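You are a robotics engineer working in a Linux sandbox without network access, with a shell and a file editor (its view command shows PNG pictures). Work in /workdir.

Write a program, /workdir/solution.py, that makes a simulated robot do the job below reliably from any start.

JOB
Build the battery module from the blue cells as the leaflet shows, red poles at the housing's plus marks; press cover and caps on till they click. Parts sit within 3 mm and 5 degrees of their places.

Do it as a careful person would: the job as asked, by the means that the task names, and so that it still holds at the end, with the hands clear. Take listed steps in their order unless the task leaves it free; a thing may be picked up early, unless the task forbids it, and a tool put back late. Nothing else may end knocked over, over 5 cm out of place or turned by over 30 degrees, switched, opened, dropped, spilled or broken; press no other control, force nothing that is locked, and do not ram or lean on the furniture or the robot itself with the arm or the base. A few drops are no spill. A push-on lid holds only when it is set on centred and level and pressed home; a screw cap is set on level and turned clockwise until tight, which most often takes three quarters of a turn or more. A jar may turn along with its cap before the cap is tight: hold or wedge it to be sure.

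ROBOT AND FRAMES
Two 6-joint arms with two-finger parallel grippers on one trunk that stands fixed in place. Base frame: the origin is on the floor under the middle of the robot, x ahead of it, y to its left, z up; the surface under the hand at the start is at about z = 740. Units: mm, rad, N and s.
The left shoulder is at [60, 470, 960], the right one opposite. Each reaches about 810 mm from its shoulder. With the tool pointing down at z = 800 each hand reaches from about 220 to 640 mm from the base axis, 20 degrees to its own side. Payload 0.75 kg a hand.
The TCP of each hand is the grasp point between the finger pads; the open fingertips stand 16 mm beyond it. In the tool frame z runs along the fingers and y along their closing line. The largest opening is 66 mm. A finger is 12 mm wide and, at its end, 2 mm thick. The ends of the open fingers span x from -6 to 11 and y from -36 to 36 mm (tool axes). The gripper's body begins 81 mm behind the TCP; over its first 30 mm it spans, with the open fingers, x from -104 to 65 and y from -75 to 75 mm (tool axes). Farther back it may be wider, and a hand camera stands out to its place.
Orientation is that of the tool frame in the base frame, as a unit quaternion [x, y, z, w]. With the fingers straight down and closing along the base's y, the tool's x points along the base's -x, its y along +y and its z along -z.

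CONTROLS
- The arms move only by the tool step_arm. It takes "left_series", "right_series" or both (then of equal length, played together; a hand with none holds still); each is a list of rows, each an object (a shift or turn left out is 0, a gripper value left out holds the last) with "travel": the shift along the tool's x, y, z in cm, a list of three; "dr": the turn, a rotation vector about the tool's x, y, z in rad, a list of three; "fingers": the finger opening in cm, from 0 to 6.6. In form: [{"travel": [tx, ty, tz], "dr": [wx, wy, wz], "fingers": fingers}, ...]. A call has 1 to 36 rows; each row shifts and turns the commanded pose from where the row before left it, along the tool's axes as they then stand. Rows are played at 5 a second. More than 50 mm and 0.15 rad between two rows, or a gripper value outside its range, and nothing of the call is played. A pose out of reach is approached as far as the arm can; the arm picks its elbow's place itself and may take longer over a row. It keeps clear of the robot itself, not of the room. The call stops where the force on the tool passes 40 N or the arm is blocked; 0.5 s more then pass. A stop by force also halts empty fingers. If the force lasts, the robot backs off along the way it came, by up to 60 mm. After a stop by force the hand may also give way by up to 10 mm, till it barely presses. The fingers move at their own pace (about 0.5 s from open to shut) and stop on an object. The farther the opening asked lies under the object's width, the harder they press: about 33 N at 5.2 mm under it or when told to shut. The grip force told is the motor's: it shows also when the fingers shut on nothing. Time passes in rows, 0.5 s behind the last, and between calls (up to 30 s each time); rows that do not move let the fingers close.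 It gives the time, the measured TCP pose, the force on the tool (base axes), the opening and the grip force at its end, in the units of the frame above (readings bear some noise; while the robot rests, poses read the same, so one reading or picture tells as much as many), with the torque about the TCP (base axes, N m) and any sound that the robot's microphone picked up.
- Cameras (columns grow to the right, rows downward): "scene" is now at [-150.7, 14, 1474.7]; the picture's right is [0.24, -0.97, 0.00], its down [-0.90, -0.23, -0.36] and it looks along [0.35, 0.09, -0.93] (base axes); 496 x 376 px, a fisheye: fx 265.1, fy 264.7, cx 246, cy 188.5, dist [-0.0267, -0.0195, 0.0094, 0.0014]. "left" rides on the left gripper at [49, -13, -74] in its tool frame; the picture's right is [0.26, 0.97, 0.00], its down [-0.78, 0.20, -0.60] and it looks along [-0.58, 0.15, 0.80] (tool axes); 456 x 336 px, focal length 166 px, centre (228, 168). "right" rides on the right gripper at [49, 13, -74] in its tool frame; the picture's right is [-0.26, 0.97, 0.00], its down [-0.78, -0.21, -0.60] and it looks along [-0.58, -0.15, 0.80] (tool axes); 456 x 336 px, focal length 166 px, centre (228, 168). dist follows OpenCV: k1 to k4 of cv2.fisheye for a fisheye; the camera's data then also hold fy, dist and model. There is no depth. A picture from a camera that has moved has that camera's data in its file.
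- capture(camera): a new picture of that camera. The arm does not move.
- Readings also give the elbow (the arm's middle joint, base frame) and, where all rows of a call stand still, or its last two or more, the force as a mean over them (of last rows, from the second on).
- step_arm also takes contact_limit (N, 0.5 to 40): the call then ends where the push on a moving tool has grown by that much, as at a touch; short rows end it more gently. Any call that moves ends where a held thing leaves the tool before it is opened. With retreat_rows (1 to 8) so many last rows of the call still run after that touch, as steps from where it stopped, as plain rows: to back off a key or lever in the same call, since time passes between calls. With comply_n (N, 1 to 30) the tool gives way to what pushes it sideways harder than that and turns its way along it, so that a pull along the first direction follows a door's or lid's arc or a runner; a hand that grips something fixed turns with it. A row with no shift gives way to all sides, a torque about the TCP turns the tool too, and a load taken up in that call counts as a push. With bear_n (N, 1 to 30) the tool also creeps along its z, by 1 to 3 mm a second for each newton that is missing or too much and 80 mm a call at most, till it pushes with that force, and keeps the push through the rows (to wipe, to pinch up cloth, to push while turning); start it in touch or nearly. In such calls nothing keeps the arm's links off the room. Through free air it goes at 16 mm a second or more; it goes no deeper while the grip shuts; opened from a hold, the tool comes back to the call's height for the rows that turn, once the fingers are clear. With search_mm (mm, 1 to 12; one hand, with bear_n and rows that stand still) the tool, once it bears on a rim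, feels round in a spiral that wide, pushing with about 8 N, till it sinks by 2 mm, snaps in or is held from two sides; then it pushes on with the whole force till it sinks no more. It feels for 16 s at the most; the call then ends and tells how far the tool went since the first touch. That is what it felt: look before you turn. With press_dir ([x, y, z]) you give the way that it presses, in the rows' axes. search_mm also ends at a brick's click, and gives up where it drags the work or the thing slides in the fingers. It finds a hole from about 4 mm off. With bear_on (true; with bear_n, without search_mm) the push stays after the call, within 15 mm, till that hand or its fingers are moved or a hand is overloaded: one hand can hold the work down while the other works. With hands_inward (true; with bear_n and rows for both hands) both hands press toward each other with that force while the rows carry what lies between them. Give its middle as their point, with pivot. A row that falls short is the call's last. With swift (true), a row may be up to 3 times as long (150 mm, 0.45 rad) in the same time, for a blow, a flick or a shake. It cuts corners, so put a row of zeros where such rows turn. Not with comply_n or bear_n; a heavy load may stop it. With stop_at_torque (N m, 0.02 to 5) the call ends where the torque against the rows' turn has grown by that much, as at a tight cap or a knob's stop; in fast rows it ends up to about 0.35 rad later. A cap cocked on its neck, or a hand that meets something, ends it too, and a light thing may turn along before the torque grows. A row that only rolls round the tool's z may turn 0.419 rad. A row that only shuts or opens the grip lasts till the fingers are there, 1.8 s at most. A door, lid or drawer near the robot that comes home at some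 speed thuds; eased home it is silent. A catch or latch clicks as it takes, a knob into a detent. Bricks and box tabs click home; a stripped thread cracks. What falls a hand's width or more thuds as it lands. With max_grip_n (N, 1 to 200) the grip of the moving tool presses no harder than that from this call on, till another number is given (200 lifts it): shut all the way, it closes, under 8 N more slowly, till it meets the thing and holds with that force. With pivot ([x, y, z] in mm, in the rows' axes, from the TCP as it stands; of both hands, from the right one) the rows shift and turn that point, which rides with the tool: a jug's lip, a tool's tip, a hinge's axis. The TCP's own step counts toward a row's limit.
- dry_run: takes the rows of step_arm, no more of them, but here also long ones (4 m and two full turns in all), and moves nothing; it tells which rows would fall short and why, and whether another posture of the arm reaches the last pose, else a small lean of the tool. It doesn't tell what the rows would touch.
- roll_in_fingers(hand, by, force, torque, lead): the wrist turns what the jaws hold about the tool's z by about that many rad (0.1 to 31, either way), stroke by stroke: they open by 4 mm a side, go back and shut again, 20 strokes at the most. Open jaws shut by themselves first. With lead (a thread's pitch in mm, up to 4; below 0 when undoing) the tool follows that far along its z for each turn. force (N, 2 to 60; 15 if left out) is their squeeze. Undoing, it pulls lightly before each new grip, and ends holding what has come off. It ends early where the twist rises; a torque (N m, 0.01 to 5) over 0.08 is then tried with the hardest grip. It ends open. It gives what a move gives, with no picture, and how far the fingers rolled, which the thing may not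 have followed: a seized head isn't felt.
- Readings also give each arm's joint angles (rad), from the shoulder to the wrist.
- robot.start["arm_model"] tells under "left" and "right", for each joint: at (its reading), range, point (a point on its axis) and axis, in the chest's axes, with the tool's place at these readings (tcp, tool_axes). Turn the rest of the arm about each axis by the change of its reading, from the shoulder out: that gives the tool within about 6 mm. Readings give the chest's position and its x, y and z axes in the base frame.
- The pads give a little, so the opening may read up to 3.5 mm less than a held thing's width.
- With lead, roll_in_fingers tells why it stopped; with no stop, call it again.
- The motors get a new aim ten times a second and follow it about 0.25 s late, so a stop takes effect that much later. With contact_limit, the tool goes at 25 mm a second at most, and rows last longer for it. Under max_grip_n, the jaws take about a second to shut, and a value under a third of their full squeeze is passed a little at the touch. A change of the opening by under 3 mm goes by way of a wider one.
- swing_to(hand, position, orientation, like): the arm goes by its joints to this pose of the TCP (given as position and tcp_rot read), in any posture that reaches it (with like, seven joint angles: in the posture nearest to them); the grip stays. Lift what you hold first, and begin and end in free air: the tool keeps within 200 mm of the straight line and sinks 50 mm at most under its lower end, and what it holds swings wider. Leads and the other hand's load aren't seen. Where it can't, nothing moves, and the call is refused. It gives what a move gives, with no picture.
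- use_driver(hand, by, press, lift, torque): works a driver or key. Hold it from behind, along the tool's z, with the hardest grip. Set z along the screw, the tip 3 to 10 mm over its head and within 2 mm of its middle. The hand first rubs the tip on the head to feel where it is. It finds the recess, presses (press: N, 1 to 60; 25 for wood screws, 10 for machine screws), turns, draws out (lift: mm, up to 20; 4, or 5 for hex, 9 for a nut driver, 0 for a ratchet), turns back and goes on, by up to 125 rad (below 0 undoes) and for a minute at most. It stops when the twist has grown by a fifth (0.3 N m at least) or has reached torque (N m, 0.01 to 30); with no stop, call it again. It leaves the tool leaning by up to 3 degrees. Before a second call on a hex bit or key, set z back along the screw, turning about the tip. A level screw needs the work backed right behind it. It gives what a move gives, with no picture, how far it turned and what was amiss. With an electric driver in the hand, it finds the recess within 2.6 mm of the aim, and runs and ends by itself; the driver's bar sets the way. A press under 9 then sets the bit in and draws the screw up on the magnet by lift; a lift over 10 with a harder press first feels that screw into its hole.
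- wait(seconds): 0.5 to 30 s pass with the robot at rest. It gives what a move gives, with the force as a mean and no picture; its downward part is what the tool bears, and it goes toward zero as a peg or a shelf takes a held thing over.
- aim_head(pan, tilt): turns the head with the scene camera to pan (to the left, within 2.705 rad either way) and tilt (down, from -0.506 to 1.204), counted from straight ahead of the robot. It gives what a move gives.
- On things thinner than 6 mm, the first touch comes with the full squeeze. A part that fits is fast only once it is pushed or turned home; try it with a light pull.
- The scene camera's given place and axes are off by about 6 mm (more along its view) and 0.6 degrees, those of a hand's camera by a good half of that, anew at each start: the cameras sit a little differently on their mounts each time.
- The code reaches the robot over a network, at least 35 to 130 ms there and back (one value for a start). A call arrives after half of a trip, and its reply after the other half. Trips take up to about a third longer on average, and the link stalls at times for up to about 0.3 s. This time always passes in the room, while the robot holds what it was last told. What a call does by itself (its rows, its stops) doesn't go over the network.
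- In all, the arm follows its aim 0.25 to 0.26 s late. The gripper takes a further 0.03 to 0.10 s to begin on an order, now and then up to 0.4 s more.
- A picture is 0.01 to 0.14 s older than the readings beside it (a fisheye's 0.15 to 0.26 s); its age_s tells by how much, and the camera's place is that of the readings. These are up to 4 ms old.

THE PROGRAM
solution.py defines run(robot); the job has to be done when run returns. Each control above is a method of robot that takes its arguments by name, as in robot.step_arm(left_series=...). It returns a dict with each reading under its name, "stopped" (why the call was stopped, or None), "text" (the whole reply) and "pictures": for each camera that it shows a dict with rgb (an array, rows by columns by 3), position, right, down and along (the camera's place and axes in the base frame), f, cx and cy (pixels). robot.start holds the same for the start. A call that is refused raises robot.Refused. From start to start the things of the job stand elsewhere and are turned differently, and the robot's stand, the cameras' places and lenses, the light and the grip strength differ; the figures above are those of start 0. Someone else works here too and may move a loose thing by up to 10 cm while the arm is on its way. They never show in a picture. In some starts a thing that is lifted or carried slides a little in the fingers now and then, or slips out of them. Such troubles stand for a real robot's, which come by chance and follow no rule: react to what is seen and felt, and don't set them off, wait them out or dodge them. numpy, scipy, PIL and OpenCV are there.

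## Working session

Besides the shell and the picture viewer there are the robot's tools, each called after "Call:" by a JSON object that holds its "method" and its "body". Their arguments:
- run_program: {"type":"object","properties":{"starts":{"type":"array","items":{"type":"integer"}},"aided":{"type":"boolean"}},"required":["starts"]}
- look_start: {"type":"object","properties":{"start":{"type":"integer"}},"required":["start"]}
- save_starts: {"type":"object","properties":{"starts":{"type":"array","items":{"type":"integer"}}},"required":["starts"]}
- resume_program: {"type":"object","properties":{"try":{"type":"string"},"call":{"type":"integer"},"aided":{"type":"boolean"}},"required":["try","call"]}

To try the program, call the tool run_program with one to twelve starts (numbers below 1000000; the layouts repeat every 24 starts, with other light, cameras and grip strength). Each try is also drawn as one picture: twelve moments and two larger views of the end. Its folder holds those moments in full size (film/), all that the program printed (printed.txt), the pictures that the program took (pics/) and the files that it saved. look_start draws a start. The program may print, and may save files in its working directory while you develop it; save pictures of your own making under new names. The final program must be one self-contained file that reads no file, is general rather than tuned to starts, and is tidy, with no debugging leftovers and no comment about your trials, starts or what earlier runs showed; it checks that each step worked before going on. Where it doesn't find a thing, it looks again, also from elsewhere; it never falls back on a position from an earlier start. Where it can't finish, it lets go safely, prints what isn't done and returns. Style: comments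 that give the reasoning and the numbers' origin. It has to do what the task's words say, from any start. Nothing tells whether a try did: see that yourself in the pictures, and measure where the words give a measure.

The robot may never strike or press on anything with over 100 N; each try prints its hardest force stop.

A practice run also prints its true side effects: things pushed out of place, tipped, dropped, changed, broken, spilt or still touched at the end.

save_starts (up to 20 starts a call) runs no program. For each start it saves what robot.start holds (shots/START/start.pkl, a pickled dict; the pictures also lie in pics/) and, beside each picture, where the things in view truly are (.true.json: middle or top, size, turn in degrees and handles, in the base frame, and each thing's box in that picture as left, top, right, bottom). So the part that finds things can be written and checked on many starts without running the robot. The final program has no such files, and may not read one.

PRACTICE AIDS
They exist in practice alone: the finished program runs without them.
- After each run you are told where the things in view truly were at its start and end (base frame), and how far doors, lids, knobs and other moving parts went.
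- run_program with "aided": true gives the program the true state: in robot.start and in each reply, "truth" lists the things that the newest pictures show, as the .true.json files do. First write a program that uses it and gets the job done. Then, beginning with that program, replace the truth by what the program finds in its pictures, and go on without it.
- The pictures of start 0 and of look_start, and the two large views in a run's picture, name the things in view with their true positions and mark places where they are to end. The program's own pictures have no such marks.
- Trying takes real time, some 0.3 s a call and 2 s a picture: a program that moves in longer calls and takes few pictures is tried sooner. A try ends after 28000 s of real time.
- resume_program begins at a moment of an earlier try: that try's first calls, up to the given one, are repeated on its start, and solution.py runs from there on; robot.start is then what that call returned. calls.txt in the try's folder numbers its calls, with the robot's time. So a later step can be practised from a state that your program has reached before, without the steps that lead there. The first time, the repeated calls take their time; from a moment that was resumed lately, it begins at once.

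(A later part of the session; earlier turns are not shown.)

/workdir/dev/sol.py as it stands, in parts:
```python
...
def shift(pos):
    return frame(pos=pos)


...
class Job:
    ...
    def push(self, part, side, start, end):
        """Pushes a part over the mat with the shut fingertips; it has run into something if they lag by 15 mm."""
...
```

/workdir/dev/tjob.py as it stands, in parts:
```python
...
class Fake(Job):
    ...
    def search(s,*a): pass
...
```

```bash
cd /workdir; cat src/e_plans.py src/f_arms.py
```

```text
# ------------------------------------------------------------------------------------------------------------- planning

HOVER = 45.0                        # a grasp is looked at from this far above, and a part is lifted as far
EASY = 4.0                          # costs up to here leave ample room and reach
HOPELESS = 100.0                    # costs from here on mean too little room or reach
DARING = 150.0                      # up to here it is only the margins that are used up: worth a try if all else fails
STOP_COST = 3.0                     # what putting a part down on the way is worth avoiding
LAST_RESORT = 25.0                  # the cost of putting it down anywhere, in the hope that it then lies better

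# The outline of the hand, from the task's figures and from pictures of it.
BODY = np.vstack([grid((-17, 0, 17), np.linspace(-75, 75, 13), (-73, -98)),      # the bar that the fingers slide on
                  grid((45, 63), (-24, 0, 24), (-73, -92)),                      # the two cameras
                  grid(np.linspace(-118, -40, 7), np.linspace(-22, 22, 4), [-92]), grid((-72, -118), both(22), [-137]),
                  disc(0, 0, 35, (-135, -160, -185, -210, -235), 8)])            # the wrist


def finger_points(backs, gaps):
    """Points on the fingers, so far back from their tips; they taper toward the tips."""
    back, across, outer, sign, gap = grid(backs, (-1, 0, 1), (0, 1), both(1), gaps).T
    thickness = np.where(outer, np.minimum(2.5 + 0.44 * back, 26), 0.1 * back)
    width = np.interp(back, (0, 62, 70, 88), (5.5, 29, 22, 20))
    return np.c_[TIP[0] + across * width, sign * (gap / 2 + thickness), TIP[2] - back]


def hand_points(*gaps):
    return np.vstack([finger_points((0, 4, 8, 13, 19, 26, 34, 43, 53, 62, 78), gaps), BODY]).astype(np.float32)


@dataclass(eq=False)
class Grasps:
    """Grasps of one width. Rough ones hold a part well enough to move it on the mat, but not to build it in."""
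    poses: np.ndarray           # of the tool, in the part's axes
    costs: np.ndarray
    width: float
    opening: float
    rough: bool = False

    def only(self, chosen):
        return replace(self, poses=self.poses[chosen], costs=self.costs[chosen])


def pinches(tips, yaws, leans, width, opening, cost=0.0, rolls=(0,), rough=False):
    """Grasps with the fingertips at given points of the part, the hand leaning about the closing line.

    A leaning or rolled hand dips one corner of its fingertips, so it is set higher by as much. The more it leans, the
    farther it reaches past the point, or it would hold a small part by the very edge of its pads.
    """
    index, yaw, lean, roll = grid(range(len(tips)), yaws, np.union1d(leans, np.negative(leans)), rolls).T
    tips = np.array(tips, float)[index.astype(int)]
    tips[:, 2] += 5 * np.abs(np.sin(lean * DEG)) + width / 2 * np.abs(np.sin(roll * DEG))
    poses = (shift(tips) @ turn(Z, yaw * DEG) @ shift(np.outer(-4 * np.sin(lean * DEG), X)) @ turn(X, roll * DEG)
             @ turn(Y, lean * DEG) @ DOWN @ shift(-TIP))
    return Grasps(poses, cost + (lean / 40) ** 2 + (tips[:, 0] / 50) ** 2 + (roll / 12) ** 2, width, opening, rough)


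LEANS = (0, 12, 22, 30, 38, 45, 55, 65)
OVERREACH = 5.0         # the thin carrier is held this far up the fingers if it can be, so that it may slide a little
OVERTURNED = (135, 145, 160, 180)
SKEW = np.add.outer((0, 180), (-14, -7, 0, 7, 14)).ravel()
ACROSS_STRAP = pinches([(0, 0, 1.5)], (0, 180), LEANS, 12.8, 22)
ALONG_STRAP = pinches([(0, 0, 3.5)], (90, 270), LEANS, 8.6, 15, 0.7)    # the tall end studs leave no room for this one
CAP_GRASPS = [pinches([(0, 0, 6)], range(0, 360, 20), LEANS[::2], 15.5, 26)]
GRASPS = {CELL: [pinches([(0, 0, 71)], (0, 180), LEANS + (75,), 56, 66),
                 pinches([(-5, 0, 79), (5, 0, 79)], (0, 180), LEANS, 56, 66, 1.5),
                 pinches([(0, 0, 71)], (90, 270), LEANS[:6], 25, 36, 4),      # hides from the camera how the cell tilts
                 pinches(grid([0], [0], (25, 45, 65)), SKEW, range(0, 180, 10), 57, 66, 3, (-14, -7, 0, 7, 14), True),
                 pinches(grid([0], [0], (45, 70)), np.add.outer((90, 270), range(-30, 31, 10)).ravel(),
                         range(0, 100, 10), 31, 58, 3, (-7, 0, 7), True)],
          CARRIER: [pinches(grid((-30, 0, 30), [0], [-OVERREACH]), (0, 180), LEANS[:4], 58.4, 66),
                    pinches(grid((-60, -30, 0, 30, 60), [0], [0.8]), (0, 180), LEANS[:4], 58.4, 66, 2),
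                    pinches(grid(range(-90, 91, 15), [0], [0.8]), SKEW, LEANS[:6], 59, 66, 3, rough=True),
                    pinches(grid(range(-60, 61, 30), [0], [5]), SKEW, OVERTURNED, 59, 66, rough=True)],
          COVER: [pinches(grid((-50, -25, 0, 25, 50), [0], [4]), (0, 180), LEANS[:5], 58.2, 66),
                  pinches(grid(range(-60, 61, 15), [0], [4]), SKEW, LEANS[:6], 59, 66, 3, (-7, 0, 7), True),
                  pinches(grid(range(-60, 61, 30), [0], [9]), SKEW, OVERTURNED, 59, 66, rough=True)],
          COPPER_STRAP: [ACROSS_STRAP, ALONG_STRAP], SILVER_STRAP: [ACROSS_STRAP, replace(ALONG_STRAP, rough=True)],
          RED_CAP: CAP_GRASPS, BLACK_CAP: CAP_GRASPS}
FROM_ANY_SIDE = pinches([(0, 0, 0)], range(0, 360, 6), range(0, 61, 3), 15, 25, 3, np.linspace(-27, 27, 9), True)
FINGERS_SHUT = pinches([(0, 0, 0)], range(0, 360, 10), range(0, 61, 6), 0, 0, rolls=range(-24, 25, 8))
SHUT = Grasps(np.eye(4)[None], np.zeros(1), 0, 0)


def passes(part, grasps):
    """Whether the open fingers of each grasp come down past the part itself with 2 mm to spare."""
    fingertips = apply(part.pose @ grasps.poses, finger_points((0, 4, 8, 13), [grasps.opening]))
    return (Relief([part]).height(fingertips, 2) < fingertips[..., 2] + 1).all(1)


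def rough_grasps(part):
    """A small part can be pinched however it lies, wherever the fingers pass it; a standing one also by its very top."""
    heights = apply(part.pose, part.kind.shape.corners)[:, 2]
    low, costs = np.full(len(FROM_ANY_SIDE.poses), heights.min() + 3.3), FROM_ANY_SIDE.costs
    high = heights.max() - 3.5 - FROM_ANY_SIDE.width * np.abs(FROM_ANY_SIDE.poses[:, 2, 1])     # for the upper finger
    tools = np.vstack([shift(np.outer(level, Z) + part.middle * (1, 1, 0)) @ FROM_ANY_SIDE.poses for level in (low, high)])
    grasps = replace(FROM_ANY_SIDE, poses=inv(part.pose) @ tools, costs=np.r_[costs, costs + 6])
    return grasps.only(passes(part, grasps) & np.r_[low < high + 1.5, (high > low + 1.5) & (abs(part.pose[2, 2]) > 0.9)])


def effort(world, relief, side, grasps, poses, lift=HOVER):
    """The cost of holding a part by each grasp (rows) at each pose (columns), with room to rise from there."""
    tools = (poses @ grasps.poses[:, None]).reshape(-1, 4, 4)
    hard = np.maximum(strain(world.joints(side, tools)), strain(world.joints(side, shift(lift * Z) @ tools)))
    hard += 10 * ramp(np.abs(tools[:, 2, 1]), 0.4, 1)       # one finger much above the other can't pass the part
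    points = hand_points(grasps.width, grasps.opening)
    back = TIP[2] - points[:, 2]                            # farther back the points are sparser and less well known
    needed, wanted = 0.04 * back - 1, 5 + 0.15 * back
    worst, mean = np.ones((2, len(tools)))
    reached = np.flatnonzero(hard < 1.3)
    for batch in np.array_split(reached, len(reached) // 1000 + 1):
        room = relief.clearance(apply(tools[batch].astype(np.float32), points))
        tight = np.clip((wanted - room) / (wanted - needed), 0, 2)
        worst[batch], mean[batch] = tight.max(1), (tight ** 2).mean(1)
    beyond = np.maximum(hard, worst)
    costs = 2 * hard ** 2 + 8 * worst ** 6 + 10 * mean + HOPELESS * beyond * (beyond >= 1)
    for mishap in world.mishaps:        # within about 30 mm and 40 degrees of one, something else is tried first
        alike = ramp(np.linalg.norm((tools - mishap)[:, :3] * (30, 30, 30, 1), axis=(1, 2)), 40, 15)
        costs += (5 + 0.1 * costs) * alike
    return costs.reshape(len(grasps.poses), len(poses)) + grasps.costs[:, None] / 2


def fall_risk(world, kind, poses):
    """From 0 to 1, how near a part that slips out at these poses comes to falling off the table.

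    It tumbles aside by about a third of its fall, a long one farther.
    """
    middles = apply(poses, kind.shape.middle[None])[:, 0]
    scatter = 0.35 * (middles[:, 2] - TABLE) + 0.3 * kind.shape.radius + 10
    return np.exp(-0.5 * (world.inset(middles).clip(0) / scatter) ** 2)


def free_places(world, relief, kind, count, tilt=0):
    """Random poses, tilted by up to so many degrees, in which a part could be put down with 8 mm to spare all round."""
    rests = np.array([kind.rests[k] for k in ((0, 0, 1, 2) if kind is CELL else (0,))] * count)[:count]
    random, middle = world.rng.uniform, world.housing.middle[1]
    yaws, spins = random(0, 2 * np.pi, (2, count))
    drop = 10 * (tilt > 0)      # a part that is held askew may have the fingertips under it
    places = random((200, middle - 450, TABLE), (650, middle + 450, TABLE + drop), (count, 3))
    poses = kind.resting(turn(X, random(0, tilt * DEG, count)) @ turn(Z, spins) @ rests, places, yaws)
    spots = apply(poses, kind.shape.spots[::6])
    free = ((world.inset(spots) > 12) & (relief.height(spots, 8) == TABLE)).all(1)
    return poses[free & (world.inset(places) > 50)]


@dataclass
class Leg:
    """One pick and one place: in the module (home), at a stop on the mat, or else wherever there is room."""
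    cost: float
    part: Thing
    side: str
    grasp: Grasps
    home: bool
    stop: np.ndarray = None


def ways_to_pick(world, part, *without):
    """Hands with their grasps, and the cost of picking the part up by each grasp if the other things named were gone."""
    relief, holds, costs = world.relief(part, *without), [], []

    def offer(grasps):
        snug = 10 * ~passes(part, grasps) if grasps.rough else 0
        for side in SIDES:
            efforts = effort(world, relief, side, grasps, part.pose[None])[:, 0] + snug
            best = np.argsort(efforts)[:8 if grasps.rough else None]    # of the many rough grasps, a few will do
            holds.append((side, grasps.only(best)))
            costs.extend(efforts[best])

    for grasps in GRASPS[part.kind]:
        offer(grasps)
    if part.kind in SMALL and min(costs) > EASY:
        offer(rough_grasps(part))
    spots = apply(part.pose, part.kind.shape.spots)
    buried = np.mean(relief.height(spots) > spots[:, 2].max() + 1)
    return holds, np.array(costs) + 30 * buried


def in_the_way(world, part, cost):
    """A loose neighbour without which picking the part up would cost much less, if there is one."""
    def distance(thing):
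        return np.linalg.norm(thing.middle - part.middle)

    near = sorted((thing for thing in world.things if thing.kind in PARTS and not thing.built_in and thing is not part
                   and distance(thing) < 170 and cost > LAST_RESORT / 2), key=distance)
    for count, thing in enumerate(near, 1):
        if ways_to_pick(world, part, *near[:count])[1].min() < cost - 10:
            return thing
    return None


def plan_push(world, part, count=20000):
    """The best of many random pushes with the shut fingertips, for a part that no grasp gets at.

    Returns the cost of the push and of picking the part up afterwards, the hand, and the tool's first and last pose.
    """
    rng, shape, relief = world.rng, part.kind.shape, world.relief(part)
    spots, inward = apply(part.pose, shape.spots), -shape.normals @ part.pose[:3, :3].T
    bottom = spots[:, 2].min()
    chosen = rng.choice(np.flatnonzero((np.abs(inward[:, 2]) < 0.75) & (spots[:, 2] < bottom + 20)), count)
    ways = turn(Z, np.arctan2(inward[chosen, 1], inward[chosen, 0]) + rng.uniform(-0.4, 0.4, count))[:, :3, 0]
    tips = spots[chosen] * (1, 1, 0) + (bottom + min(np.ptp(spots[:, 2]) / 4 - 2, 8)) * Z
    tools = shift(tips) @ rng.choice(FINGERS_SHUT.poses, count)
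    quarters, poses, blocked = ways * rng.uniform(5, 22, (count, 1)), part.pose[None], False
    for _ in range(4):      # the part swings about the fingertips like a plate whose friction acts at half its radius
        lever = (tips - apply(poses, shape.middle[None])[:, 0]) * (1, 1, 0)
        swing = np.cross(lever, quarters)[:, 2] / ((shape.radius / 2) ** 2 + (lever ** 2).sum(1))
        poses, tips = shift(tips + quarters) @ turn(Z, swing) @ shift(-tips) @ poses, tips + quarters
        swept = apply(poses, shape.spots[::8])
        blocked |= ((relief.height(swept) > bottom + 3) | (world.inset(swept) < 10)).any(1)
    starts, ends = shift(-rng.uniform(10, 30, (count, 1)) * ways) @ tools, shift(4 * quarters) @ tools
    costs = np.array([effort(world, world.relief(), side, SHUT, starts)[0] + effort(world, relief, side, SHUT, ends)[0]
                      for side in SIDES])
    costs = np.where(costs < DARING, costs + DARING * blocked, np.inf)
    best = np.argsort(costs.min(0))[:400]
    samples = [grasps.only(rng.permutation(len(grasps.poses))[:400])
               for grasps in GRASPS[part.kind] + ([rough_grasps(part)] if part.kind in SMALL else [])]
    costs = costs[:, best] + np.vstack([effort(world, relief, side, grasps, poses[best])
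                                        for side in SIDES for grasps in samples]).min(0)
    hand, push = np.unravel_index(costs.argmin(), costs.shape)
    return costs.min(), SIDES[hand], starts[best[push]], ends[best[push]]


def plan(world, part, goals, lift, later=None, stops=(1500, 6000)):
    """The first leg of the cheapest way to bring a part to one of the goals, trying so many stops on the mat.

    With later, the relief as it will be when the part's turn comes, the leg only takes it to a better place to wait.
    """
    relief = world.relief(part)
    holds, picks = ways_to_pick(world, part)
    rows = [(side, grasps.only([k])) for side, grasps in holds for k in range(len(grasps.poses))]

    def table(relief, poses, rise=HOVER):
        return np.vstack([effort(world, relief, side, grasps, poses, rise) for side, grasps in holds])

    home = table(relief, goals, lift).min(1) + [HOPELESS * grasp.rough for _, grasp in rows]
    onward, via = np.full(len(rows), LAST_RESORT) if later else np.minimum(home, LAST_RESORT), [None] * len(rows)
    for count, enough in zip(stops, (STOP_COST + EASY, LAST_RESORT)):
        if (picks + onward).min() < enough:
            break
        places = free_places(world, later or relief, part.kind, count)
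        at_stop = table(later or relief, places) + 2 * fall_risk(world, part.kind, shift(HOVER * Z) @ places)
        for _ in range(3):
            through = at_stop + (at_stop + np.minimum(home, onward)[:, None]).min(0) + STOP_COST
            for row in np.flatnonzero(through.min(1, initial=np.inf) < onward):
                onward[row], via[row] = through[row].min(), places[through[row].argmin()]
    costs = np.where(picks < DARING, picks + onward, np.inf)
    row = costs.argmin()
    return Leg(costs[row], part, *rows[row], onward[row] == home[row], via[row])


def route(world, side, start, end, gaps, held):
    """Joint angles from one posture to another, on which the hand, with these gaps, and what it holds pass freely.

    Either end may be raised first. A held part also tries detours that keep it low and away from the table's edge.
    """
    relief, points = world.relief(), hand_points(*gaps)
    if held:
        points = np.vstack([points, apply(held.pose, held.kind.shape.spots[::4])]).astype(np.float32)

    def raised(joints):
        """The tool straight above, leaning outward as far as the arm's reach demands."""
        tool = world.tool(side, joints)
        axis = unit(np.cross(tool[:3, 3] - SHOULDER[side], Z))
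        postures = [joints]
        for height in (40, 80, 130, 190):
            options = world.joints(side, shift(tool[:3, 3] + height * Z) @ turn(axis, np.arange(0, 50, 4) * DEG)
                                   @ frame(tool[:3, :3]))
            usable = (strain(options) < 0.9) & (np.abs(options - postures[-1]).max(1) < 1.2)
            if usable.any():
                postures.append(options[usable.argmax()])
        return postures

    def detours(count):
        """Random postures round the straight way; the tool's turn may be ahead of its travel or behind."""
        turned, travelled = world.rng.uniform(0, 1, (2, count, 1))
        between, (first, last) = start + turned * (end - start), world.tool(side, np.array([start, end]))[:, :3, 3]
        places = first + travelled * (last - first) + world.rng.normal(0, (50, 50, 30), (count, 3))
        postures = world.joints(side, frame(world.tool(side, between)[:, :3, :3], places))
        return postures[(strain(postures) < 0.8) & (np.abs(postures - between).max(1) < 1)]

    def through(postures):
        return np.vstack([postures[0]] + [np.linspace(a, b, int(np.abs(b - a).max() / 0.04) + 2)[1:]
                                          for a, b in zip(postures, postures[1:])])

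    def cost(path):
        tools = world.tool(side, path)
        room = relief.clearance(apply(tools.astype(np.float32), points)).min(1)
        costs = 0.02 + ramp(room, 30, 0) ** 2 + 12 * ramp(room, 18, 0) ** 2 + 20 * (room < 0)
        if held:
            poses = tools @ held.pose
            costs += 0.4 * fall_risk(world, held.kind, poses) + (poses[:, 2, 3] - TABLE) / 5000
        return costs.sum()

    ups, downs = ([postures[:count + 1] for count in range(len(postures))] for postures in (raised(start), raised(end)))
    ways = [up + down[::-1] for up, down in product(ups, downs)]
    for posture in detours(150) if held else ():
        up, down = (ends[world.rng.integers(min(len(ends), 2))] for ends in (ups, downs))
        ways.append(up + [posture] + down[::-1])
    return min(map(through, ways), key=cost)


# ----------------------------------------------------------------------------------------------------------------- arms
# A joint comes to rest off its command: by SAG for each N m of weight, and short by its friction. Both were fitted to
# readings, with these masses (link, place, kg), and are added to the rows in advance.

MASSES = ((1, 0.7 * UPPER_ARM, 0.79), (2, 105 * Z, 0.32), (3, -45 * Z, 0.41), (4, 40 * Z, 0.115), (5, (-10, 0, 95), 0.65))
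SAG = np.array([0, 2.8, 2.6, 15, 9.5, 0]) / 1000
FRICTION = np.array([4.7, 4.4, 5.3, 1, 1, 4.6]) / 1000
LOAD_FRICTION = np.array([0, 1.1, 0.45, 2.5, 1.5, 0]) / 1000
SCATTER = spread(0.8, 0.13)         # every call's aim is off by about this, anew each time
UNSURE = spread(10, 1.5)            # how well the command is known after the robot has changed it by itself
BRISK, GENTLE, CREEP = 30.0, 14.0, 4.0      # mm a row; 300 mm count as 1 rad


def torques(joints, load):
    frames, total = chain(joints), np.zeros(joints.shape)
    for last, place, mass in MASSES + ((5, HAND * Z, load),):
        centre = apply(frames[last], np.array([place], float))[..., 0, :]
        for joint in range(last + 1):
            moment = np.cross(centre - frames[joint][..., :3, 3], -9.81e-3 * mass * Z)
            total[..., joint] += (frames[joint][..., :3, :3] @ AXES[joint] * moment).sum(-1)
    return total


def eased(length):
    """Stations along a way of so many full rows, with a soft start and a softer end."""
    for count in range(1, 99):
        speeds = np.minimum(1, np.minimum(np.arange(1, count + 1) / 2.5, np.arange(count, 0, -1) / 4))
        if speeds.sum() >= length:
            return np.cumsum(speeds) * length / speeds.sum()


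def row_lengths(joints):
    """The tool's steps from each posture to the next, and their sizes in mm."""
    tools = chain(joints)[-1]
    steps = untwist(inv(tools[:-1]) @ tools[1:])
    return steps, np.maximum(np.linalg.norm(steps[:, :3], axis=1), 300 * np.linalg.norm(steps[:, 3:], axis=1))


class Arm:
    """Moves one arm in true poses: the world's estimate of its errors and its sag and friction are allowed for.

    Rows only add to the robot's command, which can't be read. So the command (aim, as joint angles) and the strength of
    the friction are estimated by a small Kalman filter from where free moves end.
    """

    def __init__(self, robot, world, side):
        self.robot, self.world, self.side = robot, world, side
        self.reply, self.palette = robot.start, Palette()
        self.held, self.opening, self.sounds = None, 66, ""
        self.friction, self.covariance = 1.0, np.diag([0] * 6 + [0.15 ** 2])
        self.aim, self.ways = self.command(self.joints, 0), np.zeros(6)
        self.doubt_aim(spread(2, 0.4))

    @property
    def joints(self):
        return read_joints(self.reply, self.side)

    @property
    def tool(self):
        return self.world.tool(self.side, self.joints)

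    @property
    def gap(self):
        return self.reply[self.side + "_finger_gap"]

    # ---- the command

    def yielding(self, joints, push=0):
        """The sag and the friction of each joint, in rad, while the tool pushes down with so many N."""
        weight = torques(joints, (self.held.kind.mass if self.held else 0) - push / 9.81)
        return SAG * weight, FRICTION + LOAD_FRICTION * np.abs(weight)

    def command(self, joints, ways, push=0):
        """What to command for the joints to arrive at these angles, each coming from the given way (-1 to 1)."""
        sag, friction = self.yielding(joints, push)
        return joints - sag + ways * self.friction * friction

    def doubt_aim(self, doubt):
        carry = adjoint(chain(self.aim)[-1]) * doubt
        self.covariance[:6, :6] += carry @ carry.T

    def learn(self, miss, moved):
        """One update of the filter after a free move. Returns whether the miss can be put down to the command."""
        to_joints = np.linalg.inv(jacobian(self.aim))
        rows = np.c_[to_joints @ adjoint(inv(chain(self.aim)[-1])), -self.ways * self.yielding(self.joints)[1]]
        # A joint that hardly moved may stick anywhere within its friction, and so tells only of a miss beyond that.
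        noise = np.where(np.abs(miss) > 0.015, 0.009, 0.02)
        noise[(np.abs(self.ways) > 0.99) & (np.abs(moved) > 0.01)] = 0.0015
        total = rows @ self.covariance @ rows.T + (to_joints * SCATTER ** 2) @ to_joints.T + np.diag(noise ** 2)
        if miss @ np.linalg.solve(total, miss) > 60:
            self.doubt_aim(UNSURE)
            return False
        gain = self.covariance @ rows.T @ np.linalg.inv(total)
        change = gain @ miss
        self.aim, self.friction = self.aim + rows[:, :6] @ change[:6], self.friction + change[6]
        self.covariance = self.covariance - gain @ rows @ self.covariance
        self.doubt_aim(spread(0.08, 0.01))
        return True

    def call(self, rows, **options):
        try:
            self.reply = self.robot.step_arm(**{self.side + "_series": rows}, **options)
        except self.robot.Refused as refusal:
            raise Setback(f"a move was refused: {refusal}") from refusal
        self.sounds += str(self.reply.get("heard", ""))
        if self.reply["stopped"] or options:
            self.aim = self.command(self.joints, 0, options.get("bear_n", 0))
            self.doubt_aim(UNSURE)
        return self.reply["stopped"]

    def send(self, aims, opening=None):
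        """Plays a series of commands, split up where a row would be too long. Returns why it was stopped, if it was."""
        aims = np.vstack([self.aim, aims])
        while (long := np.flatnonzero(row_lengths(aims)[1] > 42)).size:
            aims = np.insert(aims, long + 1, (aims[long] + aims[long + 1]) / 2, 0)
        steps = row_lengths(aims)[0]
        for first in range(0, len(steps), 35):
            rows = [{"travel": (step[:3] / 10).tolist(), "dr": step[3:].tolist()} for step in steps[first:first + 35]]
            if opening is not None:
                rows[0]["fingers"] = opening / 10
            if stopped := self.call(rows + [{}]):
                return stopped
            self.aim = aims[first + len(rows)]
        return None

    def play(self, path, pace, opening=None):
        """Follows joint angles. Returns why it was stopped, if it was."""
        path = np.vstack([self.joints, path])
        marks = np.r_[0, np.cumsum(row_lengths(path)[1] / pace + 1e-9)]
        calls = int(marks[-1] / 30) + 1
        for number in range(calls):
            stations = number * marks[-1] / calls + eased(marks[-1] / calls)
            targets = np.array([np.interp(stations, marks, angles) for angles in path.T]).T
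            # A joint that has less than 1.5 mrad to go is left in the middle of its friction, where it stays put.
            ways = [np.zeros(6)]
            for change in np.diff(targets, axis=0, prepend=self.joints[None]):
                ways.append(np.clip(ways[-1] + change / 0.0015, -1, 1))
            self.ways = ways[-1]
            if stopped := self.send(self.command(targets, np.array(ways[1:])), opening):
                return stopped
        return None

    # ---- moves

    def line(self, *poses):
        """Joint angles that take the tool straight from each pose to the next."""
        shares = np.arange(1, 13) / 12
        return np.vstack([self.world.joints(self.side, start @ twist(np.outer(shares, untwist(inv(start) @ end))))
                          for start, end in zip((self.tool,) + poses, poses)])

    def off(self, pose, points):
        """How far points that ride on the tool are from where this pose of it would have them."""
        return apply(self.tool, points) - apply(pose, points)

    def move(self, path, pace=GENTLE, opening=None):
        """A move through free air."""
        def missed():
            return np.abs(self.off(self.world.tool(self.side, path[-1]), TIP[None])).max()

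        start = self.joints
        stopped = self.play(path, pace, opening)
        for _ in range(2):
            if stopped or not self.learn(self.joints - path[-1], self.joints - start) or missed() < 6:
                break
            start = self.joints
            stopped = self.play(path[-1:], GENTLE)
        if stopped or missed() > 9:
            raise Setback(stopped or f"something is in the way of the {self.side} hand")

    def travel(self, pose, opening=None):
        gaps = self.gap, self.gap if opening is None else opening
        path = route(self.world, self.side, self.joints, self.world.joints(self.side, pose), gaps, self.held)
        self.move(path[1:], BRISK, opening)

    def rise(self, height):
        self.move(self.line(shift(height * Z) @ self.tool))

    def lower(self, pose, height, pace):
        """Comes straight down onto a pose from that height, having made up for any sideways error above it.

        The arm gives by about 1 mm for each N, so a touch on the way is gentle.
        """
        if stopped := self.play(self.line(shift(height * Z) @ pose, pose), pace):
            raise Setback(stopped)

    def press(self, force):
        """Pushes straight down and eases off again, by commanding the sag that such a force would cause."""
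        pushes = force * np.r_[np.linspace(0.1, 1, 8), 1, 1, np.linspace(0.8, 0, 5)]
        if stopped := self.send([self.command(self.joints, self.ways * (push > 0), push) for push in pushes]):
            raise Setback(stopped)

    def feel_for_hole(self):
        self.call([{}], bear_n=8, search_mm=4, press_dir=(-self.tool[2, :3]).tolist())

    def grip(self, opening):
        self.call([{"fingers": opening / 10}, {}])

    def capture(self):
        reply = self.robot.capture(camera=self.side)
        self.sounds += str(reply.get("heard", ""))
        picture = Picture(self.side, reply["pictures"][self.side], self.palette, self.reply)
        self.world.place_camera(picture)
        return picture
```

```bash
cd /workdir; cat dev/tail.py; cat dev/tjob.py; cat dev/all.sh; cat build.sh
```

```text
# ---- dev only
import time, pickle, os, re
np.set_printoptions(precision=1, suppress=True, linewidth=200)
_log = open('trace.txt', 'w', buffering=1); _print = print; _n = [0]; _job = [None]; _truth = [[]]; _calls = [0]; _H = [None]
_NAME = {'blue cell': CELL, 'module housing': HOUSING, 'busbar carrier': CARRIER, 'copper strap': COPPER_STRAP, 'silver strap': SILVER_STRAP, 'busbar cover': COVER, 'red pole cap': RED_CAP, 'black pole cap': BLACK_CAP}
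def print(*a):
    _print(*a, file=_log)
    if not str(a[0]).startswith('Setback'): _print(*a)
def _t(*a): _print(*a, file=_log)
def note(*a):
    def f(x):
        if isinstance(x, Leg): return f"{x.part.kind.name} {x.part.middle.round()} up{x.part.pose[2,2]:.2f} {x.side} cost {x.cost:.1f} home {x.home} stop {None if x.stop is None else x.stop[:2,3].round()} rough {x.grasp.rough} w{x.grasp.width} lean {np.degrees(np.arccos(-(x.part.pose@x.grasp.poses[0])[2,2])):.0f}"
        return f'{x:.2f}' if isinstance(x, float) else x
    _t('' if a[0].isupper() else '  ', *map(f, a))
def _wrap(cls, name, after):
    f = getattr(cls, name)
    def g(self, *a, **k):
        r = f(self, *a, **k); after(self, r, *a, **k); return r
    setattr(cls, name, g)
class _Robot:
    def __init__(s, r): s.r = r; s.start = r.start; s.Refused = r.Refused
    def __getattr__(s, name):
        def g(**k):
            r = getattr(s.r, name)(**k); _calls[0] += 1
            if name == 'capture':
                _truth[0] = r.get('truth', []); s.data = r['pictures'][k['camera']]
                for t in _truth[0]:
                    if t['name'] == 'module housing': _H[0] = t
            return r
        return g
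def _call(s, r, rows, **o):
    o = {k: v for k, v in o.items() if k != 'press_dir'}
    extra = [k + ':' + str(v) for k, v in s.reply.items() if k not in _keys and k not in ('truth', 'stopped', 'text', 'pictures') and 'allow a turn' not in k and 'mean force' not in k and 'stops so far' not in k]
    _t(f"    {'CALL' if r or extra or o else 'call'}#{_calls[0]} t{s.reply['time_s']:.0f} {s.side[0]} n{len(rows)} {o or ''} gap{s.gap:.1f} F{np.round(s.reply[s.side+'_ft_force']).astype(int)} {r or ''} {extra or ''}")
_text = [0]
_wrap(Arm, 'call', _call)
def _play(s, r, path, pace, *a, **k):
    e = s.tool[:3, 3] - s.world.tool(s.side, path[-1])[:3, 3]
    _t(f"      miss {e.round(1)} q {((s.joints-path[-1])*1e3).round(1)} way {s.ways.round(1)} fr [{s.friction:.2f}] at {s.joints.round(3).tolist()} aim {s.aim.round(4).tolist()}")
_wrap(Arm, 'play', _play)
_wrap(Arm, 'learn', lambda s, r, *a: r or _t('   UNEXPLAINED miss', (a[0]*1e3).round()))
def _overlay(w, p, k=2):
    im = cv2.resize(p.rgb, None, fx=k, fy=k, interpolation=cv2.INTER_CUBIC); sc = w.scene(p)
    for i in range(len(w.things)):
        for u in p.project(apply(sc[i][1], p.outline(sc, i)[0])): cv2.circle(im, tuple(np.round(((u+.5)*k-.5)*4).astype(int)), 3, (255, 255, 0), -1, cv2.LINE_AA, 2)
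    return im
def _state(w):
    return dict(things=[(t.kind.name, t.pose, t.slots, t.hand, t.built_in) for t in w.things], errors=dict(w.errors), mounts=dict(w.mounts), seen_at=dict(w.seen_at), cov=w.covariance.copy(), mat=w.mat.solids[0])
_obs = World.observe
def _observe(s, p, *a, **k):
    r = _obs(s, p, *a, **k); s.last = p, r; s.seen = getattr(s, 'seen', []) + [r]; return r
World.observe = _observe
def _true(w, part, tool=None):
    c = [t for t in _truth[0] if _NAME.get(t['name']) is part.kind]
    if not c or not _H[0]: return ''
    pose = part.pose if tool is None else tool @ part.pose
    m = apply(inv(w.housing.pose) @ pose, part.kind.shape.middle[None])[0]
    H = shift((*_H[0]['centre'][:2], 746)) @ turn(Z, _H[0]['yaw'] * DEG)
    q = apply(inv(H), np.array([t['centre'] for t in c], float)); i = np.linalg.norm(q - m, axis=1).argmin()
    return f"true {q[i].round(1)} yaw {(c[i]['yaw']-_H[0]['yaw']+90)%180-90:.0f} tilt {c[i]['tilt']} err {(m-q[i]).round(1)}"
_lk = Job.look
def _look(s, arm, part, *a, **k):
    w = s.world; st = _state(w); before = part.pose; pal = (arm.palette.mat, arm.palette.level); _n[0] += 1
    w.seen = []; r = _lk(s, arm, part, *a, **k); p, ag = w.last
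    d = untwist(inv(before) @ part.pose); data = dict(s.robot.data); data['rgb'] = cv2.imencode('.png', data['rgb'])[1]
    pickle.dump(dict(st, part=w.things.index(part), side=arm.side, data=data, palette=pal, truth=_truth[0], H=_H[0], reply={k: v for k, v in arm.reply.items() if k not in ('truth', 'pictures', 'text')}), open(f'snap{_n[0]:03d}.pkl', 'wb'))
    _t(f"    look#{_n[0]} {part.kind.name} held={bool(part.hand)} ok={r} pres {w.presence(part,[p]):.2f} agree {'/'.join('%.2f' % a.get(part,-1) for a in w.seen)} d {d[:3].round(1)} {(d[3:]/DEG).round(1)} {_true(w, part, arm.tool if part.hand else None)}")
    cv2.imwrite(f'look{_n[0]:03d}.jpg', _overlay(w, p)[..., ::-1], [cv2.IMWRITE_JPEG_QUALITY, 85])
    return r
Job.look = _look
def _survey(s, r, *a):
    pickle.dump(_state(s.world), open('survey.pkl', 'wb'))
    _t('SURVEY', [(k.name[:6], len(s.world.all_of(k))) for k in PARTS if len(s.world.all_of(k)) != k.count], s.world.things[0].middle.round(), 'cpu %.0f' % time.process_time())
_wrap(Job, 'survey', _survey)
def _search(s, r, kind, spot=None):
    _t('SEARCHED', kind.name, spot, '->', [(t.middle.round().tolist(), round(t.pose[2, 2], 2)) for t in s.world.all_of(kind) if not t.built_in], 'missing' * s.world.missing(kind), _true(s.world, s.world.things[-1]))
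_wrap(Job, 'search', _search)
_run = run
def run(robot):
    global _keys
    _keys = set(robot.start)
    try: _run(_Robot(robot))
    except Exception:
        import traceback; _t(traceback.format_exc()); _print('CRASH', traceback.format_exc()[-150:])
    finally: _t('END cpu %.0f calls %d' % (time.process_time(), _calls[0]))
# dry simulation of the job's decisions on surveyed worlds (no robot)
from tplan import *
import sol
class Fake(Job):
    def __init__(s,w): s.world=w;s.steps=leaflet();s.lost=[];s.arms={};s.o=[]
    def pick(s,leg):
        s.leg=leg;T=leg.part.pose@leg.grasp.poses[0]
        s.o.append((f"[{leg.part.kind.name[:3]}{leg.part.middle[:2].round().astype(int)}" if not leg.home and (leg.cost>15 or s.room) else '')+tag(leg)+(f':{leg.cost:.0f}' if leg.cost>15 else '')+('D' if leg.part.kind is CARRIER and apply(leg.grasp.poses[0],TIP[None])[0,2]<-1 else '')+(']' if not leg.home and (leg.cost>15 or s.room) else ''));return None
    def put_down(s,arm,stop=None):
        l=s.leg
        if stop is None:
            for tilt in (0,20,40,60,90,180):
                st=free_places(s.world,s.world.relief(l.part),l.part.kind,6000,tilt);c=effort(s.world,s.world.relief(l.part),l.side,l.grasp,st)[0]
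                if c.min()<HOPELESS: break
            stop=st[c.argmin()];s.o.append(f'(t{tilt})');stop=l.part.kind.resting(np.eye(4),(*stop[:2,3],TABLE),0)
        l.part.pose=stop
    def build_in(s,arm,step): s.leg.part.pose=s.places(step)[0];step.part=s.leg.part;step.part.built_in=True
    def search(s,*a): pass
    def recover(s): pass
sol.note=lambda *a:None
if __name__=='__main__':
  for n in eval(sys.argv[1]):
    j=Fake(world(n));t0=time.time();j.room=True;j.attempt(j.make_room);j.room=False
    for step in j.steps:
        if not j.attempt(j.advance,step,tries=5): j.o.append('FAIL '+step.kind.name)
    print(n,'%.0fs'%(time.time()-t0),' '.join(j.o),flush=True)
#!/bin/bash
# all.sh script : runs script on both halves of the layouts
cd /workdir; cat src/*.py > dev/sol.py; cd dev; export OMP_NUM_THREADS=1
python3 $1 "range(48,60)" > /tmp/o1 2>&1 & python3 $1 "range(60,72)" > /tmp/o2 2>&1; wait; cat /tmp/o1 /tmp/o2 | cut -c1-${2:-120}
#!/bin/bash
# build.sh [tail]: concatenates src/*.py (and a dev-only tail) into solution.py
cd /workdir; cat src/*.py > dev/sol.py
if [ -n "$1" ]; then cat dev/head.py src/*.py "$@" > solution.py; else cat src/*.py > solution.py; fi
python3 -m pyflakes solution.py 2>/dev/null | grep -v "unable to detect" | head; python3 -c "import ast;ast.parse(open('solution.py').read())"
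```

```bash
cd /workdir/dev; python3 - <<'E'
s=open('tjob.py').read()
s=s.replace("    def search(s,*a): pass","    def push(s,part,side,a,b): s.o.append('PUSH');part.pose=shift((b-a)[:3,3])@part.pose\n    def search(s,*a): pass")
open('tjob.py','w').write(s)
E
time ./all.sh tjob.py 260
```

```text
48 16s l12 l0 l12 l0 l12 l l12 r30D l0 l12 l12 r38 r30 l45 r12 r38 l22 r22
49 16s [cop[572  91]l~] [sil[609 207]l~] l12 l22 l30 l12 l22 l r22 r30D l12 l30 r30 r45 r45 l0 l30 r30 l0 r22
50 20s r55 l38 l r22 l l38 l~ r22 [cel[644 332]l~:19] r r12 r12 r30 r12 r12 r30x r12x r38 r45 r12 r38 r22
51 17s [sil[585  79]l~] l12 l0 l12 l0 l0 l12 r l0 l0 l30 l30 rx l12 rx l12 l12 l22 l38 l22 l22
52 16s l12 l22 l30 l12 l22 l l38 r0 r30 r12 r12 r30x r38 l12 l38 r22 r38 r22
53 22s [sil[397 -27]r~] [red[610 -44]r] l22 l38 r0 l38 l r12 l r12 r12D r30 r22 r12 r22 r12 r30 r12 r12 r38 r38
54 19s [car[600 -59]r~:15] l12 l22 l30 l12 l22 [cel[289 388]l~:19] l r22 r30 l12 r45 r30 r38 r30 l0 r12 r38 l38 r22
55 23s l12 l22 l30 l12 [cel[257 230]l~:18] l l22 [cel[606 165]l~:18] l r22 r r22 l30x r22 r12 r22 r12 r30 l45 r22 l0 r0
56 18s l12 l22 l30 l12 l22 l r22 l22 l12x r45 r30 r38 r30 r~ l0 r12 r38 l0 l38
57 22s [cop[608 -16]r~] l22 l38 l r0 l38 l r22 l~ r12 r12D l30 r22 r12 r38x r22 l22 r0 r12 l22 l r0
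58 21s [cov[660 -92]r~] l22 l38 l r30 l38 l r38 [cel[682 198]l~:25] r r30 r r30 l30 r45 r38x r45x r22 r l22 r12 r38 l22 r55
59 27s [cop[ 609 -120]r~] [cop[575  17]l~:130] l22 l38 l r12 l38 l45 l~ r12 r12D r30 r22 r12 r22 l38 r~ l12 r12 r12 l22 r22
60 23s r38 l38 l r12 l38 l r22 l r12 r12D r38 r22 r12 r30 r12 l12 r12 r22 l22 l r0
61 17s [red[575  44]l~:15] l12 l30 r38 l22 l38 l r22 r30D l22 r30 r22 l12 r22 r45 r12 r30 l0 r22
62 14s [cop[ 694 -304]r~] l12 l22 l30 l12 l22 l38 r12 l12 r22 r12 l12 l38x l12 r12 r12 l38 r0
63 18s [cop[545  49]l~] l12 l0 l12 l0 l0 [cel[249 415]l~:18] l l22 r30D l12 l0 r30 l12x r22 l0 l12 r38 l22 l22
64 21s [cop[554 -41]r~] [sil[562 113]l~] [red[523   9]l] l12 l12 l22 l0 l12 l l22 r22D l12 l12 r12 r30 r12 l0 r12 r22 l0 r0
65 23s [sil[613 -42]r~] l22 l38 l r12 l38 r38 [cel[656 348]l~:18] r r0 r12D r30 r22 r12 r12 r0 l12 r0 r12 r38 r0
66 25s [cop[608 -31]r~] l22 l38 l r12 l38 l r12 l~ r12 r12D r30 r22 r12 l22 r12x l12 r0 r12 r38 r55
67 23s [cop[579 -81]r] l22 l38 l r12 l38 l r12 l r12 r12 r30 r22 r12 r22 r38x l12 r12 r22 l22 r22
68 17s [sil[543  50]l~] l12 l0 l12 l0 l0 [cel[595 303]l~:17] l l12 r30 l0 l30x r30 l30x r45x l12 l12 r30 l22 l22
69 21s [sil[ 674 -123]r~] [sil[588 114]l~] l12 l0 l12 l0 l12 l12 r l22 l0 l0 rx l12 rx l12 rx l12 l12 l12 r l30 l22 l22
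70 21s r45 l38 l r22 l l38 l r12 [cel[273 291]l~:18] r r12 r22 r30 r22 r12 r12 r30 r30 r12 r12 l22 r0
Setback: no copper strap is to be seen
71 24s [cop[604  -8]r~:18] l12 l22 l30 l38 l l22 l~ r22 l22 l12x r38 r30 r38 r FAIL copper strap l12 r22 l22 r l0 r22
real	4m9.603s
user	7m45.178s
sys	0m10.988s
```

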